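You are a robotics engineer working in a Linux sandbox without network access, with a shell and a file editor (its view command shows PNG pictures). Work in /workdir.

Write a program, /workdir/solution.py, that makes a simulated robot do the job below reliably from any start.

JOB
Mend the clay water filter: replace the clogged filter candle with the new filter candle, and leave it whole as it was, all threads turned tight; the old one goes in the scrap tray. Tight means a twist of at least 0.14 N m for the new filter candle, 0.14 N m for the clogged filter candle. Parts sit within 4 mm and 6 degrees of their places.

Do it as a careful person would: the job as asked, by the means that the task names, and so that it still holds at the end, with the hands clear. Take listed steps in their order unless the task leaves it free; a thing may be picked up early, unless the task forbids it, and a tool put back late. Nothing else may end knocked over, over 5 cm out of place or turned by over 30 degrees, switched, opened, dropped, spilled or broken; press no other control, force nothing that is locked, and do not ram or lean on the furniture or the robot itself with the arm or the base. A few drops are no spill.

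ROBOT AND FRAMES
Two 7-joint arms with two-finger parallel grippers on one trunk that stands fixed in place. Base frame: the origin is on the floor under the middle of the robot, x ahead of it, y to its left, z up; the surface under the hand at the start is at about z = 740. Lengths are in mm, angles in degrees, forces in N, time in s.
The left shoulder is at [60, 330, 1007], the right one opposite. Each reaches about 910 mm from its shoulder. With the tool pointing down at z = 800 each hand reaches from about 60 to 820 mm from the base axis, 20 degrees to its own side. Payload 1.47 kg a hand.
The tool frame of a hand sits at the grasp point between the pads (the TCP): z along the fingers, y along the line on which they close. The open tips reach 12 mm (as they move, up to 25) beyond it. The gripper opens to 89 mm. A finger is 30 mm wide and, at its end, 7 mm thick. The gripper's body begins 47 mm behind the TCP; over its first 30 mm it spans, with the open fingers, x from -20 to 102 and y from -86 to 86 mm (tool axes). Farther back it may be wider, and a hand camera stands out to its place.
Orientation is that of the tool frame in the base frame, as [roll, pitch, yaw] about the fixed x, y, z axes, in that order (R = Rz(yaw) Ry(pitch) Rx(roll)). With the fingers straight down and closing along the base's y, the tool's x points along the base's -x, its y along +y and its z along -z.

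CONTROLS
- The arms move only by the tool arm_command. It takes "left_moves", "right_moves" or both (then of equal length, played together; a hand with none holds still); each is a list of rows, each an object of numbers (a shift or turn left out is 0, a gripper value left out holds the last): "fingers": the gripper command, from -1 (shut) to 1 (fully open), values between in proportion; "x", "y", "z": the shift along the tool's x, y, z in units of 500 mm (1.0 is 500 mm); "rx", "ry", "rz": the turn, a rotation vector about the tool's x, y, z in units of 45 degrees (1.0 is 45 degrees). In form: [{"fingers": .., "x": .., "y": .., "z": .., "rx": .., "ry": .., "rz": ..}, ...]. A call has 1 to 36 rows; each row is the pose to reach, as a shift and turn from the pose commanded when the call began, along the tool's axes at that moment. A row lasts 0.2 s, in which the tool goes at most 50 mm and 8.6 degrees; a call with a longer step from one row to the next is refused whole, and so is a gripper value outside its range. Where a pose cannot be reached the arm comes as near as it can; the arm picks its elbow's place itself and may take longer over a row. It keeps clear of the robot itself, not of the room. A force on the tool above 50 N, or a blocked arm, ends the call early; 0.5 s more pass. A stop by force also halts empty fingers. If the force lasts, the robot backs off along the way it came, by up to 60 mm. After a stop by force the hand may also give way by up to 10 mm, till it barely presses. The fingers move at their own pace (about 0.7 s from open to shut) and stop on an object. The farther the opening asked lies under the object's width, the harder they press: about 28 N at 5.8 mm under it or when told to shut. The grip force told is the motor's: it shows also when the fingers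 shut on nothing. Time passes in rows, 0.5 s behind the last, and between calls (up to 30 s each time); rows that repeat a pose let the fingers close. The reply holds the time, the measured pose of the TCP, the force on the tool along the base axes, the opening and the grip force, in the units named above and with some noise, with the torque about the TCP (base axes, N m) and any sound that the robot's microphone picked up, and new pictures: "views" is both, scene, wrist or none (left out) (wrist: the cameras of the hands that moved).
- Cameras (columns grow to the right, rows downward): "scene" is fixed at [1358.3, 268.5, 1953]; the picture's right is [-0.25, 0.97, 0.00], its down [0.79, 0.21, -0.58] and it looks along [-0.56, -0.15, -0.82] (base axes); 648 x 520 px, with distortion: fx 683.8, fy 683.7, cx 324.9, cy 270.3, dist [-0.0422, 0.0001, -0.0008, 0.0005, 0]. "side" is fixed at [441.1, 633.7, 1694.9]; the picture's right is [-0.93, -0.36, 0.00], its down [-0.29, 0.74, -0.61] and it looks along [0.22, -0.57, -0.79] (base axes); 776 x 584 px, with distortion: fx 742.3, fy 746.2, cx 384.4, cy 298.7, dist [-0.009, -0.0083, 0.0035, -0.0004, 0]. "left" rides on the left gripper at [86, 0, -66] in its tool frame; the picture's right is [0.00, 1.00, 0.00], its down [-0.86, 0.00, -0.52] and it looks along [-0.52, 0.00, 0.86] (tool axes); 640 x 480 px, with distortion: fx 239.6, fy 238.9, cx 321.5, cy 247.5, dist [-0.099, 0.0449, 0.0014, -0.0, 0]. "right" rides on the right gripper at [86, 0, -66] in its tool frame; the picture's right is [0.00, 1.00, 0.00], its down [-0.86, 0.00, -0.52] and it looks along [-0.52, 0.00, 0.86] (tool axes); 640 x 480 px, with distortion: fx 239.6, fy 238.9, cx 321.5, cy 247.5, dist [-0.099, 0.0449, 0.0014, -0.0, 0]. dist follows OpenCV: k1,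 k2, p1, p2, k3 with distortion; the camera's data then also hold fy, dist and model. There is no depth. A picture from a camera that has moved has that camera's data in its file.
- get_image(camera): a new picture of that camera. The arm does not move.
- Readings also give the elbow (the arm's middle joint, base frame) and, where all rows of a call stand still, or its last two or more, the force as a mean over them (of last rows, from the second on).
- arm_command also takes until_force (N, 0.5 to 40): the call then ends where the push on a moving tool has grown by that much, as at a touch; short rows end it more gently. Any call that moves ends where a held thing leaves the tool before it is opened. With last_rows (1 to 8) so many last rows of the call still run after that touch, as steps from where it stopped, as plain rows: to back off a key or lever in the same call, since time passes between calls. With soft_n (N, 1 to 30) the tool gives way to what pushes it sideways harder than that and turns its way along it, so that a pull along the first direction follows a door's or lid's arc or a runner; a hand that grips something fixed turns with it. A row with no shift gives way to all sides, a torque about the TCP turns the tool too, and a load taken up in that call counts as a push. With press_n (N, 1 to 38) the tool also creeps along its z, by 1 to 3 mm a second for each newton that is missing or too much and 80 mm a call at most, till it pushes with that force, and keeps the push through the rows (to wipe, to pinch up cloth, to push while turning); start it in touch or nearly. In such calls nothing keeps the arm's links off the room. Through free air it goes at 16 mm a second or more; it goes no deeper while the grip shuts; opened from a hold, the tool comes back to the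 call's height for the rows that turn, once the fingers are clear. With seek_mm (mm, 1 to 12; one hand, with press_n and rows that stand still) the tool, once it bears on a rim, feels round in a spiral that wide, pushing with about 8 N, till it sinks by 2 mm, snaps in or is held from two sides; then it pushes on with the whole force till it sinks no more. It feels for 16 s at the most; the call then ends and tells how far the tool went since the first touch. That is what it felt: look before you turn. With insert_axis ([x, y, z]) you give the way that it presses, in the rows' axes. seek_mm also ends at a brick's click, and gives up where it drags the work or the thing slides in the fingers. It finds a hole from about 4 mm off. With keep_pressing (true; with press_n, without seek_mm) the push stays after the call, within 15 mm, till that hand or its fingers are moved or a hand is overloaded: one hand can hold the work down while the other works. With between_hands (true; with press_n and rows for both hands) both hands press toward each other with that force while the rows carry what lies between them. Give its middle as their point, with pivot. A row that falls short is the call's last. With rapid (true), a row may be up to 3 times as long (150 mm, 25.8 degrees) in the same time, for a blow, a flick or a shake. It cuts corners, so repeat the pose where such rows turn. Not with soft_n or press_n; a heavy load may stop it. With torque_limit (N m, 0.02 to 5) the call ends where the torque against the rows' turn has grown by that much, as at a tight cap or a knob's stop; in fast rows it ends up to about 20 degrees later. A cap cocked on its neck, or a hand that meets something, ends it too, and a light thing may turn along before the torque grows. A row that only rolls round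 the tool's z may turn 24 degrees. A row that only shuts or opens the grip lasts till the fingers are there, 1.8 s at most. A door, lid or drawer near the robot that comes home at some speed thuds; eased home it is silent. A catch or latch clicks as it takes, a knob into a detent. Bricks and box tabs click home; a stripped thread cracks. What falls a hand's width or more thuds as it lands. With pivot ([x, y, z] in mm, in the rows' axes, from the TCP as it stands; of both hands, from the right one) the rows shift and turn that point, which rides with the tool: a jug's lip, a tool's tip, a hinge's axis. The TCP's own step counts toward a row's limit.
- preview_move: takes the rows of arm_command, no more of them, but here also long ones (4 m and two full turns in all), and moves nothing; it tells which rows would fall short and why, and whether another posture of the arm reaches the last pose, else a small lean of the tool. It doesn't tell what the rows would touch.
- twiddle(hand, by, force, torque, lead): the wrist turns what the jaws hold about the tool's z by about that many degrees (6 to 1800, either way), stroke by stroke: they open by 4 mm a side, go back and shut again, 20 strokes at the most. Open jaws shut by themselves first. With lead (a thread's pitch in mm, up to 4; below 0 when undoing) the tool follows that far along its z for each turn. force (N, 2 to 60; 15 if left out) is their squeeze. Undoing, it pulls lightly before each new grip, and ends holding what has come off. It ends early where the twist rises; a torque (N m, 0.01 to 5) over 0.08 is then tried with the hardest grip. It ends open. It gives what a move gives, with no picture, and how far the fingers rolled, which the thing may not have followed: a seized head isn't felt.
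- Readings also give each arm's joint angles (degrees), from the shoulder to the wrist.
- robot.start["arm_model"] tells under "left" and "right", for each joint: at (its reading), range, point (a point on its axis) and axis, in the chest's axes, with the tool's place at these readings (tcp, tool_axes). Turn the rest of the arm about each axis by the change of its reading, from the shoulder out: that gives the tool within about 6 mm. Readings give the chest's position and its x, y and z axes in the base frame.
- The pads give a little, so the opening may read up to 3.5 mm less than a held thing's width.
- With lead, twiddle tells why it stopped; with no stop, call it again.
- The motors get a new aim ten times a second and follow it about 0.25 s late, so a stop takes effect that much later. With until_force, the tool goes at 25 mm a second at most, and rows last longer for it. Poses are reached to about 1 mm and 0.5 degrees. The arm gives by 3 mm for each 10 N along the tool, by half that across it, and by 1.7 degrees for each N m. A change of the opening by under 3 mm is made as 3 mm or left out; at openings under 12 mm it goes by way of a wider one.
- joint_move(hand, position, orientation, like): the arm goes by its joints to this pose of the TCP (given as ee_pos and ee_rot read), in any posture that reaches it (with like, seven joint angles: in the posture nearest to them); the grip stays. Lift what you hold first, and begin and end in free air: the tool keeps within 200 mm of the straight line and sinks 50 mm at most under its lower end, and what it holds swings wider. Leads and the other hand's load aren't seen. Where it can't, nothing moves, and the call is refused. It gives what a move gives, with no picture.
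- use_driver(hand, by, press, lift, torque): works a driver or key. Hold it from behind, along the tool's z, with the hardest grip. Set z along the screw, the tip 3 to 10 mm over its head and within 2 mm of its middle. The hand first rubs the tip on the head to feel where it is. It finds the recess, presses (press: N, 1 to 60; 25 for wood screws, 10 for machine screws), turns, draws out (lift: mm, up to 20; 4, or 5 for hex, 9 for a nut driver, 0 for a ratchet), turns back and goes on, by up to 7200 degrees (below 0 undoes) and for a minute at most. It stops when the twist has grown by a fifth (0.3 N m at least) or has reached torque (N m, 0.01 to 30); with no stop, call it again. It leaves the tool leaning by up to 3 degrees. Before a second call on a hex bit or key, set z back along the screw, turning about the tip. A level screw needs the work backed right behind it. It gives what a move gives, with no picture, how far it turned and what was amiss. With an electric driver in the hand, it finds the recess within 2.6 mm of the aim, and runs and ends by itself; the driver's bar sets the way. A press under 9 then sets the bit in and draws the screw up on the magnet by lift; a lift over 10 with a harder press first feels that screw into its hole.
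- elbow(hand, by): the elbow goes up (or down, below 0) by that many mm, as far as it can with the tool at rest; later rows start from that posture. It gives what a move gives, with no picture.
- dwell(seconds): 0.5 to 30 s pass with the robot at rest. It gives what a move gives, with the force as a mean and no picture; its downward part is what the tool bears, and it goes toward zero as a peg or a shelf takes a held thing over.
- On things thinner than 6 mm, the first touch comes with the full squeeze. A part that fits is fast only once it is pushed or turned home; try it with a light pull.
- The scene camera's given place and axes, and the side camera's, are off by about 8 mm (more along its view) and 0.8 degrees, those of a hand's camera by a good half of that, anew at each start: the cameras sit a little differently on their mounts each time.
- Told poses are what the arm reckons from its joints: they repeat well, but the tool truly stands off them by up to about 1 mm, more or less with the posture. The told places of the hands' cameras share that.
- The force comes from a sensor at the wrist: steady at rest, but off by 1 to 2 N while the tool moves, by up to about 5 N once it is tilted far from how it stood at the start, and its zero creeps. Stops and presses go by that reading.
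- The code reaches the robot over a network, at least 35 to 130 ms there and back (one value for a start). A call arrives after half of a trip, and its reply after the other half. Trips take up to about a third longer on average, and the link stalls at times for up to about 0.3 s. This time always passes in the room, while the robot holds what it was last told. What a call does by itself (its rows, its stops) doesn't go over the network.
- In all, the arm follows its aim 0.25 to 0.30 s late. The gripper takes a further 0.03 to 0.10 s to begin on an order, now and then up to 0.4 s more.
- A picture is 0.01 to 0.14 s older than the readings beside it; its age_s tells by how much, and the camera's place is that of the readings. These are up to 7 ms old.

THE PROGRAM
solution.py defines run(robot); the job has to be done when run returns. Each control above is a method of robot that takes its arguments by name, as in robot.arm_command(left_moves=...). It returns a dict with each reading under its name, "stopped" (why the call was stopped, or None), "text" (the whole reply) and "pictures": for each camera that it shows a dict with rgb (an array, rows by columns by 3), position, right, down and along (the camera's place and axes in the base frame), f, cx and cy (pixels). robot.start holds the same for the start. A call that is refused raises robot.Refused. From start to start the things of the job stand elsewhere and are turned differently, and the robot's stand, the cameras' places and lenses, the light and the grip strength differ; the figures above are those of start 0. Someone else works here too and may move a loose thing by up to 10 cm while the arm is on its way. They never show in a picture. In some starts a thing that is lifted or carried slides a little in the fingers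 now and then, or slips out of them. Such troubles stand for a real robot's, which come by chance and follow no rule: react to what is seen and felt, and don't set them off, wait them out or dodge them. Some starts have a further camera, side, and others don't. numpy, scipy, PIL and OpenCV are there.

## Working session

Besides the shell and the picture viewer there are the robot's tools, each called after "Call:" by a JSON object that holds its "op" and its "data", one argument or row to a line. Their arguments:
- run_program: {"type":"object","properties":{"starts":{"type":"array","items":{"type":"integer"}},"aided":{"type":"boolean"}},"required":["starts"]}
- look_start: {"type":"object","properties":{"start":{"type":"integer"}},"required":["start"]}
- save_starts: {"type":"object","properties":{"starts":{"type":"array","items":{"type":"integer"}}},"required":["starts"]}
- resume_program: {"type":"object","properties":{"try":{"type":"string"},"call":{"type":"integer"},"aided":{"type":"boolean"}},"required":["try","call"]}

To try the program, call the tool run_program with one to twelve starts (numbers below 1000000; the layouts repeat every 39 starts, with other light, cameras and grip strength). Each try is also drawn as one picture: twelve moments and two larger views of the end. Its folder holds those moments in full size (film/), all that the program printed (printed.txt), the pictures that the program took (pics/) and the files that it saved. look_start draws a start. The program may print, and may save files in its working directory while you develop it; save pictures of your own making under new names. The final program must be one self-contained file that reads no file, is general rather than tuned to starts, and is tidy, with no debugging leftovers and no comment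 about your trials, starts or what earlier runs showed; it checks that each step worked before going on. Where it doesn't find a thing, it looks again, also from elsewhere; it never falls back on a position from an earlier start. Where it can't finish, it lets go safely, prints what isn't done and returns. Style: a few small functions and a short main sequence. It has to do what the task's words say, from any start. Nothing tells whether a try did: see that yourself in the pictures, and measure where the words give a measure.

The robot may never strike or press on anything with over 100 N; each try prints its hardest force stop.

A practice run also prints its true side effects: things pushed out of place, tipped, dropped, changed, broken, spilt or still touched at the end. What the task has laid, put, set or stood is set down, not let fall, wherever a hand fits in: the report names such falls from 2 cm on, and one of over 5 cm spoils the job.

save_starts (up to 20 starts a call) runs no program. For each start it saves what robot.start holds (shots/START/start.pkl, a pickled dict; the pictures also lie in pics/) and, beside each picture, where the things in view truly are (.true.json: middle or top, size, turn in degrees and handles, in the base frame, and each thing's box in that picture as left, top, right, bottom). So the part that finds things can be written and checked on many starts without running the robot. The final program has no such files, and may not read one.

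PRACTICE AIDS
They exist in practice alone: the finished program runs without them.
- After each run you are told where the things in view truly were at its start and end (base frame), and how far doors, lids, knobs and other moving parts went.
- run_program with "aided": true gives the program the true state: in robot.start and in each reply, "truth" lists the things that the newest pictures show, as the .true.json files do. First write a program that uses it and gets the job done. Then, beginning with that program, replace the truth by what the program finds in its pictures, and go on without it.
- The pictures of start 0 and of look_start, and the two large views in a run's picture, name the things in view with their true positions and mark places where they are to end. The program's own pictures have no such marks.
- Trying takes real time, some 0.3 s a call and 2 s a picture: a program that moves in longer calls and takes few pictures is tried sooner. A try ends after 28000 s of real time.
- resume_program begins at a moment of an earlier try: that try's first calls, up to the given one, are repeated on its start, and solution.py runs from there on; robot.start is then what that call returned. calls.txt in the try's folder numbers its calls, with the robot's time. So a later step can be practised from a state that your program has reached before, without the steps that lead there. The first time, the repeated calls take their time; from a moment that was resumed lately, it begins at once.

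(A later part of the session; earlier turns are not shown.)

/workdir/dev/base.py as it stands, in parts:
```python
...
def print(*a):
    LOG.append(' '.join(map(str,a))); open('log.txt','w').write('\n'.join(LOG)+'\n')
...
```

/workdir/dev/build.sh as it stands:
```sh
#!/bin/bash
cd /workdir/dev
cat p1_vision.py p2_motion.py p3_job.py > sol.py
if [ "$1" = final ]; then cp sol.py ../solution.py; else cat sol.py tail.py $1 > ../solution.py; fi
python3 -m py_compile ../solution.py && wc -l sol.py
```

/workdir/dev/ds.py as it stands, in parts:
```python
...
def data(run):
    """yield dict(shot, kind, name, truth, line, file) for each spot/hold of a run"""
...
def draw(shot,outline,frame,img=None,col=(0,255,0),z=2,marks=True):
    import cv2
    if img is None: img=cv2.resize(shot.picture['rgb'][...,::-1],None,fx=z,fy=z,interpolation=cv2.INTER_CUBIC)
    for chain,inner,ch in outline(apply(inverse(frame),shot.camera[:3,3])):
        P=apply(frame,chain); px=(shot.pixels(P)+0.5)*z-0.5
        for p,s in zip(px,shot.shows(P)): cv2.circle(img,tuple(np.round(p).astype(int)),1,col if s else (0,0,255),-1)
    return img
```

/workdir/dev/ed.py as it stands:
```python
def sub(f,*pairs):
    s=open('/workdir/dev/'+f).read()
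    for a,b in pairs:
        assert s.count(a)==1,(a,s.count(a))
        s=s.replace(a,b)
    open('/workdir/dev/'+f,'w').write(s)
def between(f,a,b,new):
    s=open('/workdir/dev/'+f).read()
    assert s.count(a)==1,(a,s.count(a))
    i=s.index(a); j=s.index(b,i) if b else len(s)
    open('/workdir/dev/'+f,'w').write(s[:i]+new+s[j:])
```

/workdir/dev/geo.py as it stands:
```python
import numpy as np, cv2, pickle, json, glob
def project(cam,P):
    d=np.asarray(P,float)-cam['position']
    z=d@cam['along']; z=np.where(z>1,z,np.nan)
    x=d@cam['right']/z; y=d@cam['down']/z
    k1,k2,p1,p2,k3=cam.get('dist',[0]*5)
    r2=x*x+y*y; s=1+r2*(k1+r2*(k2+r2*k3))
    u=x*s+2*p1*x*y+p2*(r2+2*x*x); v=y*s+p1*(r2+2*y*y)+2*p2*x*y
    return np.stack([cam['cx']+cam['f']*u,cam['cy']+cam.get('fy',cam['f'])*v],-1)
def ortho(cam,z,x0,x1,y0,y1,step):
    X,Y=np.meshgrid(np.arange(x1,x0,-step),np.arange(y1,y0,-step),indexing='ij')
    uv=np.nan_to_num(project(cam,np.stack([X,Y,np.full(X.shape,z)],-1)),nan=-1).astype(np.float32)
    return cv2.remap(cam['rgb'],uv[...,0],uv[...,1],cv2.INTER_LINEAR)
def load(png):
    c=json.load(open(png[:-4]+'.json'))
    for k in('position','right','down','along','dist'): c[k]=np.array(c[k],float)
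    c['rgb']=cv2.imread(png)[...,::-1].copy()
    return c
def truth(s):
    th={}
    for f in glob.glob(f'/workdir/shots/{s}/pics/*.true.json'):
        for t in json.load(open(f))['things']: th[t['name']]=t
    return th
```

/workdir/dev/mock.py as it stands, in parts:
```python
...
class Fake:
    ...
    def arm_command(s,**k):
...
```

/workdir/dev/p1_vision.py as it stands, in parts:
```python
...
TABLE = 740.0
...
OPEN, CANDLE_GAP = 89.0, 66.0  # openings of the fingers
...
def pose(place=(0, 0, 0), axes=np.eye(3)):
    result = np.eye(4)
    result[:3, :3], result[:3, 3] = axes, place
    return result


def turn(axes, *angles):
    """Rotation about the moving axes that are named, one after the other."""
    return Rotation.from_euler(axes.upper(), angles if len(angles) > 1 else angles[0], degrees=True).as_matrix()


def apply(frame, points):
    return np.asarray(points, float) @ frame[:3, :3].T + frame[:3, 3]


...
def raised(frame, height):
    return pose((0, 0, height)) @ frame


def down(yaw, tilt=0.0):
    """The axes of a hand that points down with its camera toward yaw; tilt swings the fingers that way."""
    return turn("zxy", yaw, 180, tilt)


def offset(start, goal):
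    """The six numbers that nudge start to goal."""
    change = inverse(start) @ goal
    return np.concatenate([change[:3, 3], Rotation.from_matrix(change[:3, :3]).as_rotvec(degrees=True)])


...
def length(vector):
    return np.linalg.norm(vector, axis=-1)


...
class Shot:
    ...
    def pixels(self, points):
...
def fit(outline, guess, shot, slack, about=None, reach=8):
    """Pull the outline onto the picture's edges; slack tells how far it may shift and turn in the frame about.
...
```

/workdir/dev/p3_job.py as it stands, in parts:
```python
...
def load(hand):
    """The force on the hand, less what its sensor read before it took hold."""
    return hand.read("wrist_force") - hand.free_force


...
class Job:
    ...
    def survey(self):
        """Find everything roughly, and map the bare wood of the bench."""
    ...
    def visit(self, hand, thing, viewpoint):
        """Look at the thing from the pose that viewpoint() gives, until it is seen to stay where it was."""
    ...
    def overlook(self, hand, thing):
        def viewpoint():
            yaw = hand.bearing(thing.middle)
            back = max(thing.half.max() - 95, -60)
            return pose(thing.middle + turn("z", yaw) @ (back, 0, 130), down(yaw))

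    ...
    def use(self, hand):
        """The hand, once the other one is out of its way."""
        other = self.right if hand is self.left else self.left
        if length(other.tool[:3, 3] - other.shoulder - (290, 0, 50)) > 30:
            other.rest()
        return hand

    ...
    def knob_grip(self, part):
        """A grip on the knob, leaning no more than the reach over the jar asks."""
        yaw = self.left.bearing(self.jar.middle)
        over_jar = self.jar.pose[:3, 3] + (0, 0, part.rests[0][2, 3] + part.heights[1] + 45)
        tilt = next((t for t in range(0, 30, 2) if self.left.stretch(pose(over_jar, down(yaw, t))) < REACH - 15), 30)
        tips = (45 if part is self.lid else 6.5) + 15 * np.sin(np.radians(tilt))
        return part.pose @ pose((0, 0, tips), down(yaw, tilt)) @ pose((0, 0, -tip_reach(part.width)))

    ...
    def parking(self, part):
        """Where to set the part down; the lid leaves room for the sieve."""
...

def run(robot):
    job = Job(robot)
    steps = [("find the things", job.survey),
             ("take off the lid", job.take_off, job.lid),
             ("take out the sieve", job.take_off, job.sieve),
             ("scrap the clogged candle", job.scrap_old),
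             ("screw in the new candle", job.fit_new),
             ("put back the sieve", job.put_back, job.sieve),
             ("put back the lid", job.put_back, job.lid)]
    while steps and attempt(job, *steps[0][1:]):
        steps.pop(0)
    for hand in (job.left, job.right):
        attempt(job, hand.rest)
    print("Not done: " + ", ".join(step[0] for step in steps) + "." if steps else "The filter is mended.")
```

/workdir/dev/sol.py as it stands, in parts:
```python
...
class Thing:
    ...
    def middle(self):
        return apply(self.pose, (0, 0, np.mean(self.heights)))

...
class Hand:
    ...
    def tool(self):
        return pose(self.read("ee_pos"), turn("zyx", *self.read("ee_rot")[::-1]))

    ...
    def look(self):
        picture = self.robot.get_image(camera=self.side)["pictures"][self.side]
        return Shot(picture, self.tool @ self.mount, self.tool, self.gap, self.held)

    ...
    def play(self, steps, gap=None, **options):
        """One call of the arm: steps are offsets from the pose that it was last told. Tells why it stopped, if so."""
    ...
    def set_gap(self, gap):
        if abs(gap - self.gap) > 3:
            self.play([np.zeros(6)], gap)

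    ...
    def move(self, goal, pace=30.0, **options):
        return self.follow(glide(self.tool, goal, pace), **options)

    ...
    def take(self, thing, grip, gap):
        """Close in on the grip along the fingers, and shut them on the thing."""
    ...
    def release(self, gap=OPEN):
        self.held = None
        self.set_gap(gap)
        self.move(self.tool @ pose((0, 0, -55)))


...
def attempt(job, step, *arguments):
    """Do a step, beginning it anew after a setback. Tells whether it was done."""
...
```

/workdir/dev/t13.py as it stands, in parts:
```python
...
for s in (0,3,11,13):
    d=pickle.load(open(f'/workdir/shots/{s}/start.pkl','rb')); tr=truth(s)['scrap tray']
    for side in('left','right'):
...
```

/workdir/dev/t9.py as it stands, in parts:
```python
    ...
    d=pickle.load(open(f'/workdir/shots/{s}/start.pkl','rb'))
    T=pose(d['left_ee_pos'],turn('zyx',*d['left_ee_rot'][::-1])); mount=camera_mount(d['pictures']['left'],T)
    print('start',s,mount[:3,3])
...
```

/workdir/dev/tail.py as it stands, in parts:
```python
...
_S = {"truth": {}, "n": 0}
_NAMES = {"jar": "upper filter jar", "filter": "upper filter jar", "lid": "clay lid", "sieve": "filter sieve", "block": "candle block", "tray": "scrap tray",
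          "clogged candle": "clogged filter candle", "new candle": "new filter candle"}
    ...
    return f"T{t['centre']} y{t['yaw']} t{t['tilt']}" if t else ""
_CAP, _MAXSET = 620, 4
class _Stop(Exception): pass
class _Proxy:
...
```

```bash
cd /workdir/runs; for s in 8 9 10 11; do echo "== $s"; sed 's/ q\[[^]]*\]//' 010_start$s/log.txt | grep -B3 -A7 "^! SETBACK" | cut -c1-215; done
```

```text
== 8
> touch_down
#181 [319] l n14 {'until_force': 3.5} p[578.4 -48.5 958.0] r[180.0 0.0 -36.3] F[-0.2 -0.7 -0.9] Mz0.1 g33.2 q7 2 stopped in row 2 (left hand): the force on the tool changed by as much as was asked; the commanded pos
< touch_down 22.417195072047207
! SETBACK put_back the lid met something before it was down
> let_go
#182 [323] l n17  p[598.1 370.5 834.3] r[179.9 0.2 -35.9] F[-0.1 0.0 -4.4] Mz0.0 g33.2 q7 -42  
#183 image left no readings
   hold lid [0.1, 0.14, 0.0, 0.05] change [0.0 0.0 0.0 -0.0 -0.0 0.0] [597.8 370.7 800.6] tilt 0.2 T[599.0, 370.0, 779.0] y-89.0 t0
#184 [324] l n2  p[600.2 369.4 830.0] r[-180.0 -0.2 -36.0] F[-0.6 -0.9 -2.4] Mz0.02 g33.2 q7 -42  
> touch_down
#185 [325] l n14 {'until_force': 3.5} p[600.1 369.4 830.0] r[-179.9 -0.2 -36.0] F[-1.1 -0.5 -1.1] Mz-0.08 g33.2 q7 -42 stopped in row 1 (left hand): the force on the tool changed by as much as was asked; the command
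< touch_down 21.265687316973867
! SETBACK let_go the lid met something before it was down
> put_back lid
#186 [327] l n17  p[598.9 333.3 982.6] r[-179.6 0.1 -36.0] F[-0.7 -0.1 0.3] Mz0.0 g0.0 q7 -37 stopped in row 6 (left hand): the held thing left the tool; the commanded pose is now the measured one ['heard: thud']
! SETBACK put_back the lid slipped out of the fingers
> let_go
#187 [328] l n1  p[599.4 333.1 983.1] r[-179.7 0.1 -36.2] F[-0.3 -0.4 0.5] Mz0.0 g65.9 q7 -37  
> put_back lid
#188 [331] l n14  p[586.2 -54.8 935.7] r[-179.7 0.2 -36.2] F[0.1 -0.3 -0.3] Mz0.0 g88.8 q7 3  
#189 image left no readings
   spot jar True [0.9] [578.1 -49.1 807.0] ax[0.003, -0.002, 1.0] yaw 0.0 T[579.0, -50.0, 808.0] y-90.0 t0
#190 [335] l n15  p[597.0 334.6 1035.7] r[-180.0 0.1 -35.9] F[-0.1 -0.4 0.0] Mz0.0 g88.8 q7 -37  
== 9
#9 [20] l n7 {'until_force': 6} p[579.1 51.6 936.5] r[179.7 -0.4 -28.5] F[0.1 -0.1 -0.2] Mz-0.01 g88.7 q7 -6  
#10 [21] l n1  p[578.9 51.2 935.7] r[179.7 -0.3 -28.5] F[-1.6 -0.2 1.4] Mz0.03 g35.1 q7 -6  
#11 [23] l n5  p[578.9 50.9 962.5] r[179.7 -0.4 -28.6] F[-0.6 0.8 2.3] Mz-0.01 g0.0 q7 -5 stopped in row 5 (left hand): the held thing left the tool; the commanded pose is now the measured one 
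! SETBACK take_off the lid slipped out of the fingers
> let_go
#12 [24] l n1  p[579.4 50.8 962.0] r[179.7 -0.3 -28.6] F[0.2 0.0 0.0] Mz-0.01 g65.5 q7 -5  
> take_off lid
#13 [26] l n5  p[577.7 51.2 1018.0] r[179.7 -0.3 -28.6] F[-0.2 0.4 0.0] Mz-0.01 g88.7 q7 -5  
#14 image left no readings
   spot lid True [0.19, 0.96, 0.96, 0.19, 0.17] [579.3 50.9 902.2] ax[-0.003, 0.002, 1.0] yaw 0.0 T[581.0, 50.0, 903.0] y-91.0 t0
#15 [28] l n4  p[579.7 50.9 990.1] r[-179.9 -0.3 -28.6] F[0.2 0.3 -0.3] Mz-0.01 g88.7 q7 -4  
--
#19 [33] l n1  p[578.9 51.4 935.5] r[-179.9 -0.4 -28.6] F[-0.6 0.5 1.7] Mz0.12 g35.1 q7 -5  
#20 [35] l n5  p[579.2 51.5 960.3] r[-179.9 -0.2 -28.6] F[-0.3 0.5 -4.9] Mz-0.01 g35.1 q7 -4  
#21 [36] l n17  p[588.3 123.2 991.6] r[-180.0 -0.3 -28.8] F[0.2 0.3 0.2] Mz0.0 g0.0 q7 -11 stopped in row 3 (left hand): the held thing left the tool; the commanded pose is now the measured one 
! SETBACK take_off the lid slipped out of the fingers
> let_go
#22 [37] l n1  p[588.3 123.1 991.9] r[-179.9 -0.3 -28.8] F[0.0 0.0 0.1] Mz0.0 g65.9 q7 -11  
> take_off lid
#23 [39] l n5  p[588.6 122.8 1045.8] r[-179.9 -0.3 -28.8] F[-0.1 0.4 0.0] Mz-0.01 g88.7 q7 -11  
#24 image left no readings
   spot lid True [0.15, 1.0, 0.19, 0.17, 0.19] [578.8 49.9 902.3] ax[-0.003, -0.001, 1.0] yaw -0.0 T[580.0, 49.0, 903.0] y-91.0 t0
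#25 [41] l n6  p[578.7 49.6 991.4] r[-179.9 -0.2 -28.8] F[0.0 0.2 0.2] Mz-0.01 g88.7 q7 -4  
== 10
#101 [184] r n5  p[475.9 -242.7 794.1] r[-180.0 21.5 -173.7] F[0.0 0.3 -1.7] Mz-0.01 g49.2 q7 -139  
> stand_in_block
#102 [185] r n22  p[476.8 -242.8 878.7] r[179.7 21.3 -175.9] F[0.3 0.1 -0.2] Mz0.0 g0.0 q7 -172 stopped in row 4 (right hand): the held thing left the tool; the commanded pose is now the measured one 
! SETBACK stand_in_block the new candle slipped out of the fingers
> let_go
#103 [187] r n1  p[476.9 -242.8 878.8] r[179.7 21.3 -175.9] F[0.3 0.2 0.0] Mz0.0 g65.9 q7 -172  
> fit_new
#104 [192] r n22  p[449.0 -250.8 1003.7] r[179.9 5.3 54.3] F[0.4 0.1 -0.5] Mz0.0 g88.7 q7 -46  
#105 [194] r n8  p[440.6 -253.1 1004.8] r[-179.9 -0.1 11.7] F[0.1 0.2 -0.3] Mz0.01 g88.7 q7 -10  
#106 image right no readings
   spot new candle True [0.28, 0.98, 0.76, 0.15, 0.24] [494.6 -262.5 766.3] ax[-0.983, -0.184, -0.023] yaw 10.6 T[495.0, -262.0, 766.0] y-81.0 t91
== 11
#175 [321] l n7 {'until_force': 6} p[700.8 520.0 808.1] r[180.0 -0.7 -28.4] F[0.2 -0.3 -0.3] Mz0.0 g88.7 q7 -48  
#176 [323] l n1  p[700.5 520.1 807.8] r[180.0 -0.6 -28.4] F[-1.3 -1.3 -0.1] Mz0.03 g35.2 q7 -48  
#177 [325] l n5  p[701.8 520.0 834.5] r[180.0 -0.6 -28.4] F[-0.4 -0.5 0.4] Mz0.0 g0.0 q7 -48 stopped in row 5 (left hand): the held thing left the tool; the commanded pose is now the measured one 
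! SETBACK put_back the lid slipped out of the fingers
> let_go
#178 [326] l n1  p[702.0 519.8 834.2] r[180.0 -0.7 -28.4] F[0.1 0.0 -0.3] Mz0.0 g66.0 q7 -48  
> put_back lid
#179 [330] l n18  p[587.0 46.5 937.0] r[179.9 -0.1 -28.2] F[0.1 0.0 -0.4] Mz-0.01 g88.7 q7 1  
#180 image left no readings
   spot jar True [0.88] [579.7 50.8 807.1] ax[0.0, 0.0, 1.0] yaw 0.0 T[580.0, 51.0, 808.0] y-90.0 t0
#181 [334] l n17  p[701.8 520.4 890.4] r[180.0 -0.6 -28.5] F[0.1 -0.2 -0.7] Mz-0.01 g88.7 q7 -47  
```

```bash
cd /workdir/runs; for d in 010_*; do echo -n "$d "; sed -n '/> tighten/,/< tighten/p' $d/log.txt | grep "'press_n': 10" | sed 's/.*Mz\([-0-9.]*\).*/\1/' | tr '\n' ' '; grep "< screw_in" $d/log.txt | cut -c1-16| tr '\n' ' '; echo; done; grep -h "leant\|thud\|crack\|sound\|click" 010_*/log.txt | sed 's/.*\(\[.[a-z].*\)/\1/' | cut -c1-150 | sort | uniq -c | sort -rn | head; sed 's/ q\[[^]]*\]//' 010_start6/log.txt | sed -n '/> stand_in_block/,/^! SETBACK/p' | cut -c1-200
```

```text
010_start1 0.11 0.13 0.17 0.19 0.21 < screw_in 1071. 
010_start10 0.16 0.18 0.21 < screw_in 1070. 
010_start11 0.14 0.18 0.2 < screw_in 1070. 
010_start12 0.15 0.18 0.21 < screw_in 1070. 
010_start13 0.15 0.18 0.22 < screw_in 1071. 
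010_start14 0.11 0.15 0.16 0.21 < screw_in 1070. 
010_start4 0.16 0.19 0.21 < screw_in 1071. 
010_start5 0.15 0.17 0.2 < screw_in 1069. 
010_start6 
010_start7 0.18 0.19 0.22 < screw_in 1071. 
010_start8 0.15 0.18 0.21 < screw_in 1068. 
010_start9 0.17 0.19 0.22 < screw_in 1070. 
      1 ['heard: thud']
> stand_in_block
#101 [175] r n18  p[468.6 -206.1 878.3] r[179.7 0.1 17.2] F[0.4 -0.1 -1.5] Mz0.0 g49.5 q7 -1  
#102 image right no readings
   spot block True [1.0] [520.3 -189.6 748.9] ax[-0.001, -0.0, 1.0] yaw 0.1 T[520.0, -190.0, 749.0] y-90.0 t0
#103 image right no readings
   hold new candle [1.0, 1.0, 0.67, 1.0] change [-1.0 -0.0 1.4 0.0 1.8 -0.1] [447.8 -212.6 870.8] tilt 88.3 T[448.0, -212.0, 871.0] y-143.0 t87
> choose
#104 preview every row is in reach
< choose 100
#105 [180] r n20  p[521.1 -195.8 846.9] r[177.5 -88.2 102.2] F[0.5 0.1 -1.6] Mz0.06 g49.5 q7 -150  
#106 image right no readings
   hold new candle [0.74, 0.42, 0.4, 0.75] change [-0.1 -0.1 -0.2 0.0 0.6 -0.0] [519.9 -189.0 824.9] tilt 0.7 T[520.0, -189.0, 825.0] y-79.0 t1
#107 [182] r n2  p[521.9 -196.2 833.5] r[-177.2 -87.7 97.5] F[0.5 0.2 -1.4] Mz0.07 g49.5 q7 -151  
> touch_down
#108 [184] r n12 {'until_force': 3.5} p[521.3 -196.2 817.2] r[174.9 -87.5 104.8] F[0.1 0.2 0.3] Mz0.04 g49.5 q7 -152 stopped in row 9 (right hand): the force on the tool changed by as much as was aske
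< touch_down 0.2412041601846795
#109 [185] r n1  p[521.3 -196.2 817.2] r[175.2 -87.5 104.6] F[0.4 0.1 -0.1] Mz0.05 g88.8 q7 -152  
#110 [186] r n3  p[530.3 -250.9 819.5] r[175.3 -87.5 104.5] F[0.1 0.2 -0.3] Mz0.01 g88.8 q7 -151  
#111 [191] r n22  p[462.9 -206.7 924.6] r[-180.0 0.0 17.0] F[0.5 -0.1 0.1] Mz0.0 g88.8 q7 -7  
#112 image right no readings
   spot new candle False [0.28, 0.22, 0.04, 0.02, 0.15] [520.2 -189.6 795.1] ax[-0.005, 0.0, 1.0] yaw 99.7 T[521.0, -190.0, 795.0] y-79.0 t0
> look_around new candle
#113 [194] r n10  p[562.0 -195.9 1047.7] r[-179.8 -25.0 15.2] F[0.2 -0.3 0.3] Mz0.03 g88.8 q7 -12  
#114 image right no readings
   spot new candle True [0.91] [521.2 -189.2 795.1] ax[-0.006, -0.0, 1.0] yaw 99.7 T[521.0, -190.0, 795.0] y-79.0 t0
#115 [197] r n10  p[463.9 -206.0 924.9] r[179.9 0.1 16.8] F[0.3 -0.1 0.2] Mz0.01 g88.8 q7 -6  
#116 image right no readings
   spot new candle False [0.3, 0.35, 0.3, 0.35, 0.04, 0.04, 0.17] [521.2 -189.2 795.1] ax[-0.006, -0.0, 1.0] yaw 99.7 T[521.0, -190.0, 795.0] y-79.0 t0
> look_around new candle
#117 [200] r n10  p[562.3 -195.6 1046.9] r[-179.9 -25.1 14.9] F[0.3 0.1 0.2] Mz0.0 g88.8 q7 -11  
#118 image right no readings
   spot new candle True [0.85] [521.5 -189.2 795.0] ax[-0.006, -0.001, 1.0] yaw 99.7 T[521.0, -190.0, 795.0] y-79.0 t0
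#119 [203] r n10  p[464.0 -207.3 925.1] r[179.8 0.1 16.9] F[0.3 0.1 0.3] Mz0.0 g88.8 q7 -6  
#120 image right no readings
   spot new candle False [0.37, 0.35, 0.26, 0.04, 0.22, 0.07] [521.5 -189.2 795.0] ax[-0.006, -0.001, 1.0] yaw 99.7 T[521.0, -190.0, 795.0] y-79.0 t0
> look_around new candle
#121 [206] r n10  p[562.2 -196.2 1047.3] r[-179.9 -24.8 15.0] F[0.3 -0.1 0.3] Mz0.02 g88.8 q7 -11  
#122 image right no readings
   spot new candle True [0.91] [521.3 -189.6 795.0] ax[-0.006, -0.002, 1.0] yaw 99.7 T[521.0, -190.0, 795.0] y-79.0 t0
#123 [208] r n10  p[464.3 -205.7 924.3] r[-179.9 -0.4 16.9] F[0.4 0.0 0.3] Mz0.01 g88.8 q7 -7  
#124 image right no readings
   spot new candle False [0.26, 0.26, 0.0, 0.04, 0.22] [521.3 -189.6 795.0] ax[-0.006, -0.002, 1.0] yaw 99.7 T[521.0, -190.0, 795.0] y-79.0 t0
> look_around new candle
#125 [212] r n10  p[561.9 -195.7 1047.2] r[-180.0 -25.2 15.0] F[0.4 0.0 -0.1] Mz0.0 g88.8 q7 -11  
#126 image right no readings
   spot new candle True [0.87] [521.5 -189.4 795.0] ax[-0.006, -0.003, 1.0] yaw 99.7 T[521.0, -190.0, 795.0] y-79.0 t0
! SETBACK fit_new the new candle does not stay in sight
```

```bash
cd /workdir/dev; cat > t10.py <<'E'
from ds import *
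import cv2
D={d['n']:d for d in data('/workdir/runs/010_start6')}
ims=[]
for n in (112,116):
    d=D[n]; sh=d['shot'](); p=pose(d['truth']-(0,0,37))
    im=draw(sh,candle_outline,p,z=4); c=(sh.pixels(apply(p,(0,0,55)))*4).astype(int); ims.append(im[c[1]-260:c[1]+260,c[0]-300:c[0]+300])
    print(fit(candle_outline,p,sh,(10,10,.5,.3,.3,.01))[1], sh.picture['rgb'][c[1]//4,c[0]//4+30:c[0]//4+55:3].tolist())
cv2.imwrite('z.png',np.hstack(ims))
E
python3 t10.py
```

```text
0.2391304347826087 [[253, 247, 241], [251, 246, 240], [253, 248, 243], [252, 245, 241], [230, 213, 189], [211, 177, 125], [151, 124, 92], [136, 113, 89], [138, 113, 88]]
0.30434782608695654 [[241, 235, 230], [239, 233, 228], [237, 231, 227], [238, 233, 228], [224, 210, 192], [198, 166, 118], [140, 115, 86], [131, 109, 86], [135, 111, 87]]
```

View /workdir/dev/z.png

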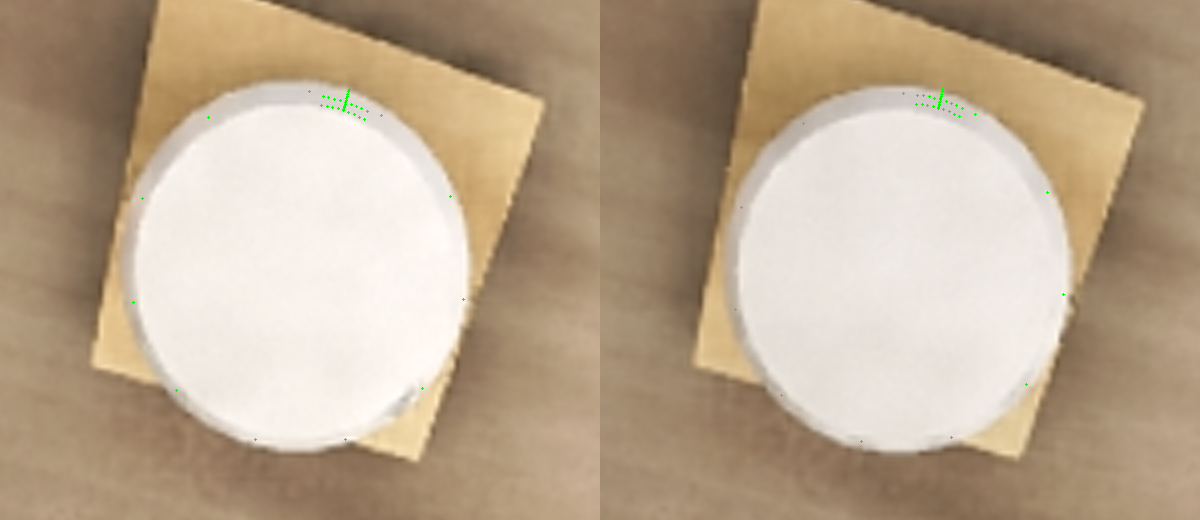

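```bash
cd /workdir/dev; python3 - <<'E'
from ed import *
sub('p3_job.py',("""            back = max(thing.half.max() - 95, -60)
            return pose(thing.middle + turn("z", yaw) @ (back, 0, 130), down(yaw))""","""            return pose(thing.middle + turn("z", yaw) @ (-55 * (thing is self.block), 0, 130), down(yaw))"""))
import pickle
S=[0,1,2,3,4,5,6,7,8,9,10,11]
P=[(h,d) for h in (6,25,47) for d in (118,140,165,190)]
tab={round(pickle.load(open(f'/workdir/shots/{s}/start.pkl','rb'))['left_ee_pos'][0],1):p for s,p in zip(S,P)}
assert len(tab)==12
open('x2.py','w').write(f'''

def run(robot):
    H, D = {tab}[round(robot.start["left_ee_pos"][0], 1)]
    job = Job(_Proxy(robot)); job.survey(); h = job.use(job.left); part = job.lid
    job.visit(h, part, lambda: raised(job.knob_grip(part), 55))
    h.take(part, job.knob_grip(part), OPEN); T = h.tool; c = part.middle
    u = job.parking(part)[:3, 3] - c; u[2] = 0; u /= length(u)
    top = max(H + 8, 33)
    at = lambda d: pose(u * d + (0, 0, top if d < 112 else H + 8)) @ T
    h.move(at(0), 8); h.move(at(100), 30); h.move(at(106), 30); h.held = None
    ds = np.arange(D, 106, -12)[::-1].tolist() + [D + 12, D + 24]
    rows = h.rows([offset(h.tool, at(d)) for d in ds]); rows["left_moves"][-3]["fingers"] = 1
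    h.readings.update(h.robot.arm_command(**rows)); h.move(raised(h.tool, 100)); h.look()
    t = _S["truth"].get("clay lid"); print("H,D", H, D, "offset", t and round(length((t["centre"] - c)[:2])), t and (t["centre"][2], t["tilt"]))
''')
E
./build.sh x2.py
```

```text
937 sol.py
```

Call:
{"op": "run_program", "data": {
  "starts": [0,1,2,3,4,5,6,7,8,9,10,11],
  "aided": true
}}

```text
start 0: the program ran to its end; ended at 28 s after 16 calls; force stops 0; side effects: none; picture: runs/011_start0/film.png
truly, at the start (base frame, mm): clay lid middle [630.0, -50.0, 903.0], turned -90.0 degrees; new filter candle middle [676.0, -210.0, 766.0], turned -133.0 degrees; scrap top [515.0, 170.0, 744.0], turned -90.0 degrees; scrap tray middle [515.0, 170.0, 754.0], turned -90.0 degrees; candle block middle [520.0, -240.0, 749.0], turned -90.0 degrees; upper filter jar middle [630.0, -50.0, 808.0], turned -90.0 degrees
truly, at the end (base frame, mm): filter sieve middle [630.0, -50.0, 878.0], turned -90.0 degrees; clay lid middle [655.0, 72.0, 844.0], turned -74.0 degrees; new filter candle middle [676.0, -210.0, 766.0], turned -133.0 degrees; scrap top [515.0, 170.0, 744.0], turned -90.0 degrees; upper filter jar middle [630.0, -50.0, 808.0], turned -90.0 degrees; scrap tray middle [515.0, 170.0, 754.0], turned -90.0 degrees; candle block middle [520.0, -240.0, 749.0], turned -90.0 degrees; leaflet middle [940.0, 259.0, 873.0], turned -103.0 degrees
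H,D 6 118 offset 123 (844.0, 68)

start 1: the program ran to its end; ended at 28 s after 16 calls; force stops 0; side effects: none; picture: runs/011_start1/film.png
truly, at the start (base frame, mm): clay lid middle [580.0, 0.0, 903.0], turned -90.0 degrees; new filter candle middle [510.0, -263.0, 766.0], turned 27.0 degrees; scrap top [465.0, 220.0, 744.0], turned -90.0 degrees; scrap tray middle [465.0, 220.0, 754.0], turned -90.0 degrees; candle block middle [470.0, -190.0, 749.0], turned -90.0 degrees; upper filter jar middle [580.0, 0.0, 808.0], turned -90.0 degrees
truly, at the end (base frame, mm): filter sieve middle [580.0, 0.0, 878.0], turned -90.0 degrees; clay lid middle [604.0, 134.0, 842.0], turned -76.0 degrees; new filter candle middle [510.0, -263.0, 766.0], turned 27.0 degrees; scrap top [464.0, 220.0, 744.0], turned -90.0 degrees; upper filter jar middle [580.0, 0.0, 808.0], turned -90.0 degrees; scrap tray middle [464.0, 220.0, 754.0], turned -90.0 degrees; candle block middle [470.0, -190.0, 749.0], turned -90.0 degrees; leaflet middle [861.0, 353.0, 873.0], turned -85.0 degrees
H,D 6 140 offset 135 (842.0, 63)

start 2: the program ran to its end; ended at 31 s after 16 calls; force stops 0; side effects: none; picture: runs/011_start2/film.png
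truly, at the start (base frame, mm): clay lid middle [630.0, -50.0, 903.0], turned -90.0 degrees; new filter candle middle [571.0, -335.0, 766.0], turned 55.0 degrees; scrap top [515.0, 170.0, 744.0], turned -90.0 degrees; candle block middle [520.0, -240.0, 749.0], turned -90.0 degrees; scrap tray middle [515.0, 170.0, 754.0], turned -90.0 degrees
truly, at the end (base frame, mm): filter sieve middle [630.0, -50.0, 878.0], turned -90.0 degrees; clay lid middle [655.0, 139.0, 829.0], turned -81.0 degrees; new filter candle middle [571.0, -335.0, 766.0], turned 55.0 degrees; scrap top [513.0, 170.0, 744.0], turned -90.0 degrees; upper filter jar middle [630.0, -50.0, 808.0], turned -90.0 degrees; leaflet middle [889.0, 117.0, 873.0], turned -100.0 degrees; scrap tray middle [513.0, 170.0, 754.0], turned -90.0 degrees; candle block middle [520.0, -240.0, 749.0], turned -90.0 degrees
H,D 6 165 offset 188 (829.0, 43)

start 3: the program ran to its end; ended at 30 s after 16 calls; force stops 0; side effects: none; picture: runs/011_start3/film.png
truly, at the start (base frame, mm): clay lid middle [630.0, -50.0, 903.0], turned -90.0 degrees; new filter candle middle [447.0, -116.0, 766.0], turned 40.0 degrees; scrap top [515.0, 170.0, 744.0], turned -90.0 degrees; scrap tray middle [515.0, 170.0, 754.0], turned -90.0 degrees; candle block middle [520.0, -240.0, 749.0], turned -90.0 degrees; upper filter jar middle [630.0, -50.0, 808.0], turned -90.0 degrees
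truly, at the end (base frame, mm): filter sieve middle [630.0, -50.0, 878.0], turned -90.0 degrees; clay lid middle [666.0, 113.0, 837.0], turned -81.0 degrees; new filter candle middle [447.0, -116.0, 766.0], turned 40.0 degrees; scrap top [515.0, 170.0, 744.0], turned -90.0 degrees; leaflet middle [892.0, 165.0, 873.0], turned -102.0 degrees; upper filter jar middle [630.0, -50.0, 808.0], turned -90.0 degrees; scrap tray middle [515.0, 170.0, 754.0], turned -90.0 degrees; candle block middle [520.0, -240.0, 749.0], turned -90.0 degrees
H,D 6 190 offset 166 (837.0, 53)

start 4: the program ran to its end; ended at 30 s after 16 calls; force stops 0; side effects: none; picture: runs/011_start4/film.png
truly, at the start (base frame, mm): clay lid middle [630.0, 0.0, 903.0], turned -90.0 degrees; new filter candle middle [508.0, -319.0, 766.0], turned -111.0 degrees; scrap top [515.0, 220.0, 744.0], turned -90.0 degrees; candle block middle [530.0, -212.0, 749.0], turned -116.0 degrees; scrap tray middle [515.0, 220.0, 754.0], turned -90.0 degrees; upper filter jar middle [630.0, 0.0, 808.0], turned -90.0 degrees
truly, at the end (base frame, mm): filter sieve middle [630.0, 0.0, 878.0], turned -90.0 degrees; clay lid middle [644.0, 130.0, 845.0], turned -99.0 degrees; new filter candle middle [508.0, -319.0, 766.0], turned -111.0 degrees; scrap top [513.0, 221.0, 744.0], turned -91.0 degrees; upper filter jar middle [630.0, 0.0, 808.0], turned -90.0 degrees; scrap tray middle [513.0, 221.0, 754.0], turned -91.0 degrees; candle block middle [530.0, -212.0, 749.0], turned -116.0 degrees; leaflet middle [940.0, 317.0, 873.0], turned -105.0 degrees
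H,D 25 118 offset 129 (845.0, 65)

start 5: the program ran to its end; ended at 28 s after 16 calls; force stops 0; side effects: none; picture: runs/011_start5/film.png
truly, at the start (base frame, mm): clay lid middle [580.0, 0.0, 903.0], turned -90.0 degrees; new filter candle middle [440.0, -304.0, 766.0], turned -107.0 degrees; scrap top [465.0, 220.0, 744.0], turned -90.0 degrees; scrap tray middle [465.0, 220.0, 754.0], turned -90.0 degrees; candle block middle [470.0, -190.0, 749.0], turned -90.0 degrees; upper filter jar middle [580.0, 0.0, 808.0], turned -90.0 degrees
truly, at the end (base frame, mm): filter sieve middle [580.0, 0.0, 878.0], turned -90.0 degrees; clay lid middle [608.0, 138.0, 842.0], turned -79.0 degrees; new filter candle middle [440.0, -304.0, 766.0], turned -107.0 degrees; scrap top [465.0, 220.0, 744.0], turned -90.0 degrees; upper filter jar middle [580.0, 0.0, 808.0], turned -90.0 degrees; scrap tray middle [465.0, 220.0, 754.0], turned -90.0 degrees; candle block middle [470.0, -190.0, 749.0], turned -90.0 degrees; leaflet middle [870.0, 272.0, 873.0], turned -94.0 degrees
H,D 25 140 offset 139 (842.0, 61)

start 6: the program ran to its end; ended at 31 s after 16 calls; force stops 0; side effects: none; picture: runs/011_start6/film.png
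truly, at the start (base frame, mm): clay lid middle [630.0, 0.0, 903.0], turned -90.0 degrees; new filter candle middle [639.0, -251.0, 766.0], turned 115.0 degrees; scrap top [515.0, 220.0, 744.0], turned -90.0 degrees; scrap tray middle [515.0, 220.0, 754.0], turned -90.0 degrees; candle block middle [520.0, -190.0, 749.0], turned -90.0 degrees
truly, at the end (base frame, mm): filter sieve middle [630.0, 0.0, 878.0], turned -90.0 degrees; clay lid middle [835.0, 174.0, 775.0], turned -66.0 degrees; new filter candle middle [639.0, -251.0, 766.0], turned 115.0 degrees; scrap top [512.0, 221.0, 744.0], turned -90.0 degrees; upper filter jar middle [630.0, 0.0, 808.0], turned -90.0 degrees; scrap tray middle [512.0, 221.0, 754.0], turned -90.0 degrees; candle block middle [520.0, -190.0, 749.0], turned -90.0 degrees; leaflet middle [1018.0, 168.0, 873.0], turned -88.0 degrees
H,D 25 165 offset 270 (775.0, 180)

start 7: the program ran to its end; ended at 29 s after 16 calls; force stops 0; side effects: none; picture: runs/011_start7/film.png
truly, at the start (base frame, mm): clay lid middle [580.0, 50.0, 903.0], turned -90.0 degrees; new filter candle middle [461.0, -258.0, 766.0], turned 79.0 degrees; scrap top [465.0, 270.0, 744.0], turned -90.0 degrees; scrap tray middle [465.0, 270.0, 754.0], turned -90.0 degrees; upper filter jar middle [580.0, 50.0, 808.0], turned -90.0 degrees; candle block middle [470.0, -140.0, 749.0], turned -90.0 degrees
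truly, at the end (base frame, mm): filter sieve middle [580.0, 50.0, 878.0], turned -90.0 degrees; clay lid middle [606.0, 235.0, 830.0], turned -86.0 degrees; new filter candle middle [461.0, -258.0, 766.0], turned 79.0 degrees; scrap top [462.0, 270.0, 744.0], turned -90.0 degrees; upper filter jar middle [580.0, 50.0, 808.0], turned -90.0 degrees; scrap tray middle [462.0, 270.0, 754.0], turned -90.0 degrees; candle block middle [470.0, -140.0, 749.0], turned -90.0 degrees; leaflet middle [918.0, 223.0, 873.0], turned -100.0 degrees
H,D 25 190 offset 185 (830.0, 44)

start 8: the program ran to its end; ended at 28 s after 16 calls; force stops 0; side effects: none; picture: runs/011_start8/film.png
truly, at the start (base frame, mm): clay lid middle [580.0, -50.0, 903.0], turned -90.0 degrees; new filter candle middle [588.0, -227.0, 766.0], turned -30.0 degrees; scrap top [465.0, 170.0, 744.0], turned -90.0 degrees; candle block middle [470.0, -240.0, 749.0], turned -90.0 degrees; upper filter jar middle [580.0, -50.0, 808.0], turned -90.0 degrees; scrap tray middle [465.0, 170.0, 754.0], turned -90.0 degrees
truly, at the end (base frame, mm): filter sieve middle [580.0, -50.0, 878.0], turned -90.0 degrees; clay lid middle [744.0, 154.0, 778.0], turned -44.0 degrees; new filter candle middle [588.0, -227.0, 766.0], turned -30.0 degrees; scrap top [436.0, 176.0, 744.0], turned -104.0 degrees; upper filter jar middle [580.0, -50.0, 808.0], turned -90.0 degrees; candle block middle [470.0, -240.0, 749.0], turned -90.0 degrees; scrap tray middle [436.0, 176.0, 754.0], turned -104.0 degrees; leaflet middle [874.0, 313.0, 873.0], turned -79.0 degrees
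H,D 47 118 offset 262 (778.0, 147)

start 9: the program ran to its end; ended at 29 s after 16 calls; force stops 0; side effects: none; picture: runs/011_start9/film.png
truly, at the start (base frame, mm): clay lid middle [580.0, 50.0, 903.0], turned -90.0 degrees; new filter candle middle [501.0, -271.0, 766.0], turned -53.0 degrees; scrap top [465.0, 270.0, 744.0], turned -90.0 degrees; scrap tray middle [465.0, 270.0, 754.0], turned -90.0 degrees; upper filter jar middle [580.0, 50.0, 808.0], turned -90.0 degrees
truly, at the end (base frame, mm): filter sieve middle [580.0, 50.0, 878.0], turned -90.0 degrees; clay lid middle [611.0, 189.0, 842.0], turned -76.0 degrees; new filter candle middle [501.0, -271.0, 766.0], turned -53.0 degrees; scrap top [465.0, 270.0, 744.0], turned -90.0 degrees; upper filter jar middle [580.0, 50.0, 808.0], turned -90.0 degrees; scrap tray middle [465.0, 270.0, 754.0], turned -90.0 degrees; candle block middle [574.0, -188.0, 749.0], turned -52.0 degrees; leaflet middle [881.0, 417.0, 873.0], turned -96.0 degrees
H,D 47 140 offset 142 (842.0, 60)

start 10: the program ran to its end; ended at 31 s after 16 calls; force stops 0; side effects: none; picture: runs/011_start10/film.png
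truly, at the start (base frame, mm): clay lid middle [580.0, 0.0, 903.0], turned -90.0 degrees; new filter candle middle [499.0, -241.0, 766.0], turned -93.0 degrees; scrap top [465.0, 220.0, 744.0], turned -90.0 degrees; candle block middle [605.0, -222.0, 749.0], turned -84.0 degrees; upper filter jar middle [580.0, 0.0, 808.0], turned -90.0 degrees; scrap tray middle [465.0, 220.0, 754.0], turned -90.0 degrees
truly, at the end (base frame, mm): filter sieve middle [580.0, 0.0, 878.0], turned -90.0 degrees; clay lid middle [621.0, 157.0, 838.0], turned -83.0 degrees; new filter candle middle [499.0, -241.0, 766.0], turned -93.0 degrees; scrap top [465.0, 220.0, 744.0], turned -90.0 degrees; upper filter jar middle [580.0, 0.0, 808.0], turned -90.0 degrees; scrap tray middle [465.0, 220.0, 754.0], turned -90.0 degrees; leaflet middle [932.0, 218.0, 873.0], turned -96.0 degrees; candle block middle [605.0, -222.0, 749.0], turned -84.0 degrees
H,D 47 165 offset 161 (838.0, 54)

start 11: the program ran to its end; ended at 30 s after 16 calls; force stops 0; side effects: none; picture: runs/011_start11/film.png
truly, at the start (base frame, mm): clay lid middle [580.0, 50.0, 903.0], turned -90.0 degrees; new filter candle middle [529.0, -241.0, 766.0], turned -49.0 degrees; scrap top [465.0, 270.0, 744.0], turned -90.0 degrees; scrap tray middle [465.0, 270.0, 754.0], turned -90.0 degrees; candle block middle [437.0, -129.0, 749.0], turned -116.0 degrees; upper filter jar middle [580.0, 50.0, 808.0], turned -90.0 degrees
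truly, at the end (base frame, mm): filter sieve middle [580.0, 50.0, 878.0], turned -90.0 degrees; clay lid middle [629.0, 231.0, 830.0], turned -85.0 degrees; new filter candle middle [529.0, -241.0, 766.0], turned -49.0 degrees; scrap top [465.0, 270.0, 744.0], turned -90.0 degrees; leaflet middle [854.0, 273.0, 873.0], turned -106.0 degrees; upper filter jar middle [580.0, 50.0, 808.0], turned -90.0 degrees; candle block middle [437.0, -129.0, 749.0], turned -116.0 degrees; scrap tray middle [465.0, 270.0, 754.0], turned -90.0 degrees
H,D 47 190 offset 187 (830.0, 44)
```

```bash
cd /workdir/dev; cat > x3.py <<'E'


def run(robot):
    job = Job(_Proxy(robot)); job.survey(); h = job.use(job.left); ev = []; n = 0; _S["setbacks"] = -99
    attempt(job, job.take_off, job.lid); attempt(job, job.take_off, job.sieve)
    homes = {p: pose(p.pose[:3, 3] * (1, 1, 0) + (0, 0, TABLE)) for p in (job.lid, job.sieve)}
    while _S["t"] < 300:
        part = job.sieve if n % 3 == 2 else job.lid
        n += 1; phase = "take"
        try:
            job.visit(h, part, lambda: raised(job.knob_grip(part), 55))
            h.take(part, job.knob_grip(part), OPEN); T = h.tool; z0 = T[2, 3] - part.middle[2]
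            u = pose((-25 * np.sign(T[0, 3] - homes[part][0, 3] + 10), 0, 0))
            for phase, goal, pace in (("lift", raised(T, 25), 8), ("still1", None, 0), ("fastup", u @ raised(T, 65), 40), ("still2", None, 0), ("down", u @ raised(T, 22), 30)):
                h.play([np.zeros(6)] * 12) if goal is None else h.move(goal, pace)
                h.look(); z = h.tool[2, 3] - _S["truth"][_NAMES[part.name]]["centre"][2]
                if z - z0 > 3: ev.append(f"{n}{part.name[0]}:{phase}:slide{z - z0:.0f}"); z0 = z
            phase = "set"; h.move(u @ raised(T, -5), 5, until_force=3.5); h.release()
        except Setback as e:
            ev.append(f"{n}{part.name[0]}:{phase}:{'OUT' if 'slipped' in str(e) else e}"); h.held = None; h.set_gap(OPEN)
    print(n, ev)
E
./build.sh x3.py; sed -i 's/^_CAP, _MAXSET = 620, 4/_CAP, _MAXSET = 620, 4/' tail.py
```

```text
937 sol.py
```

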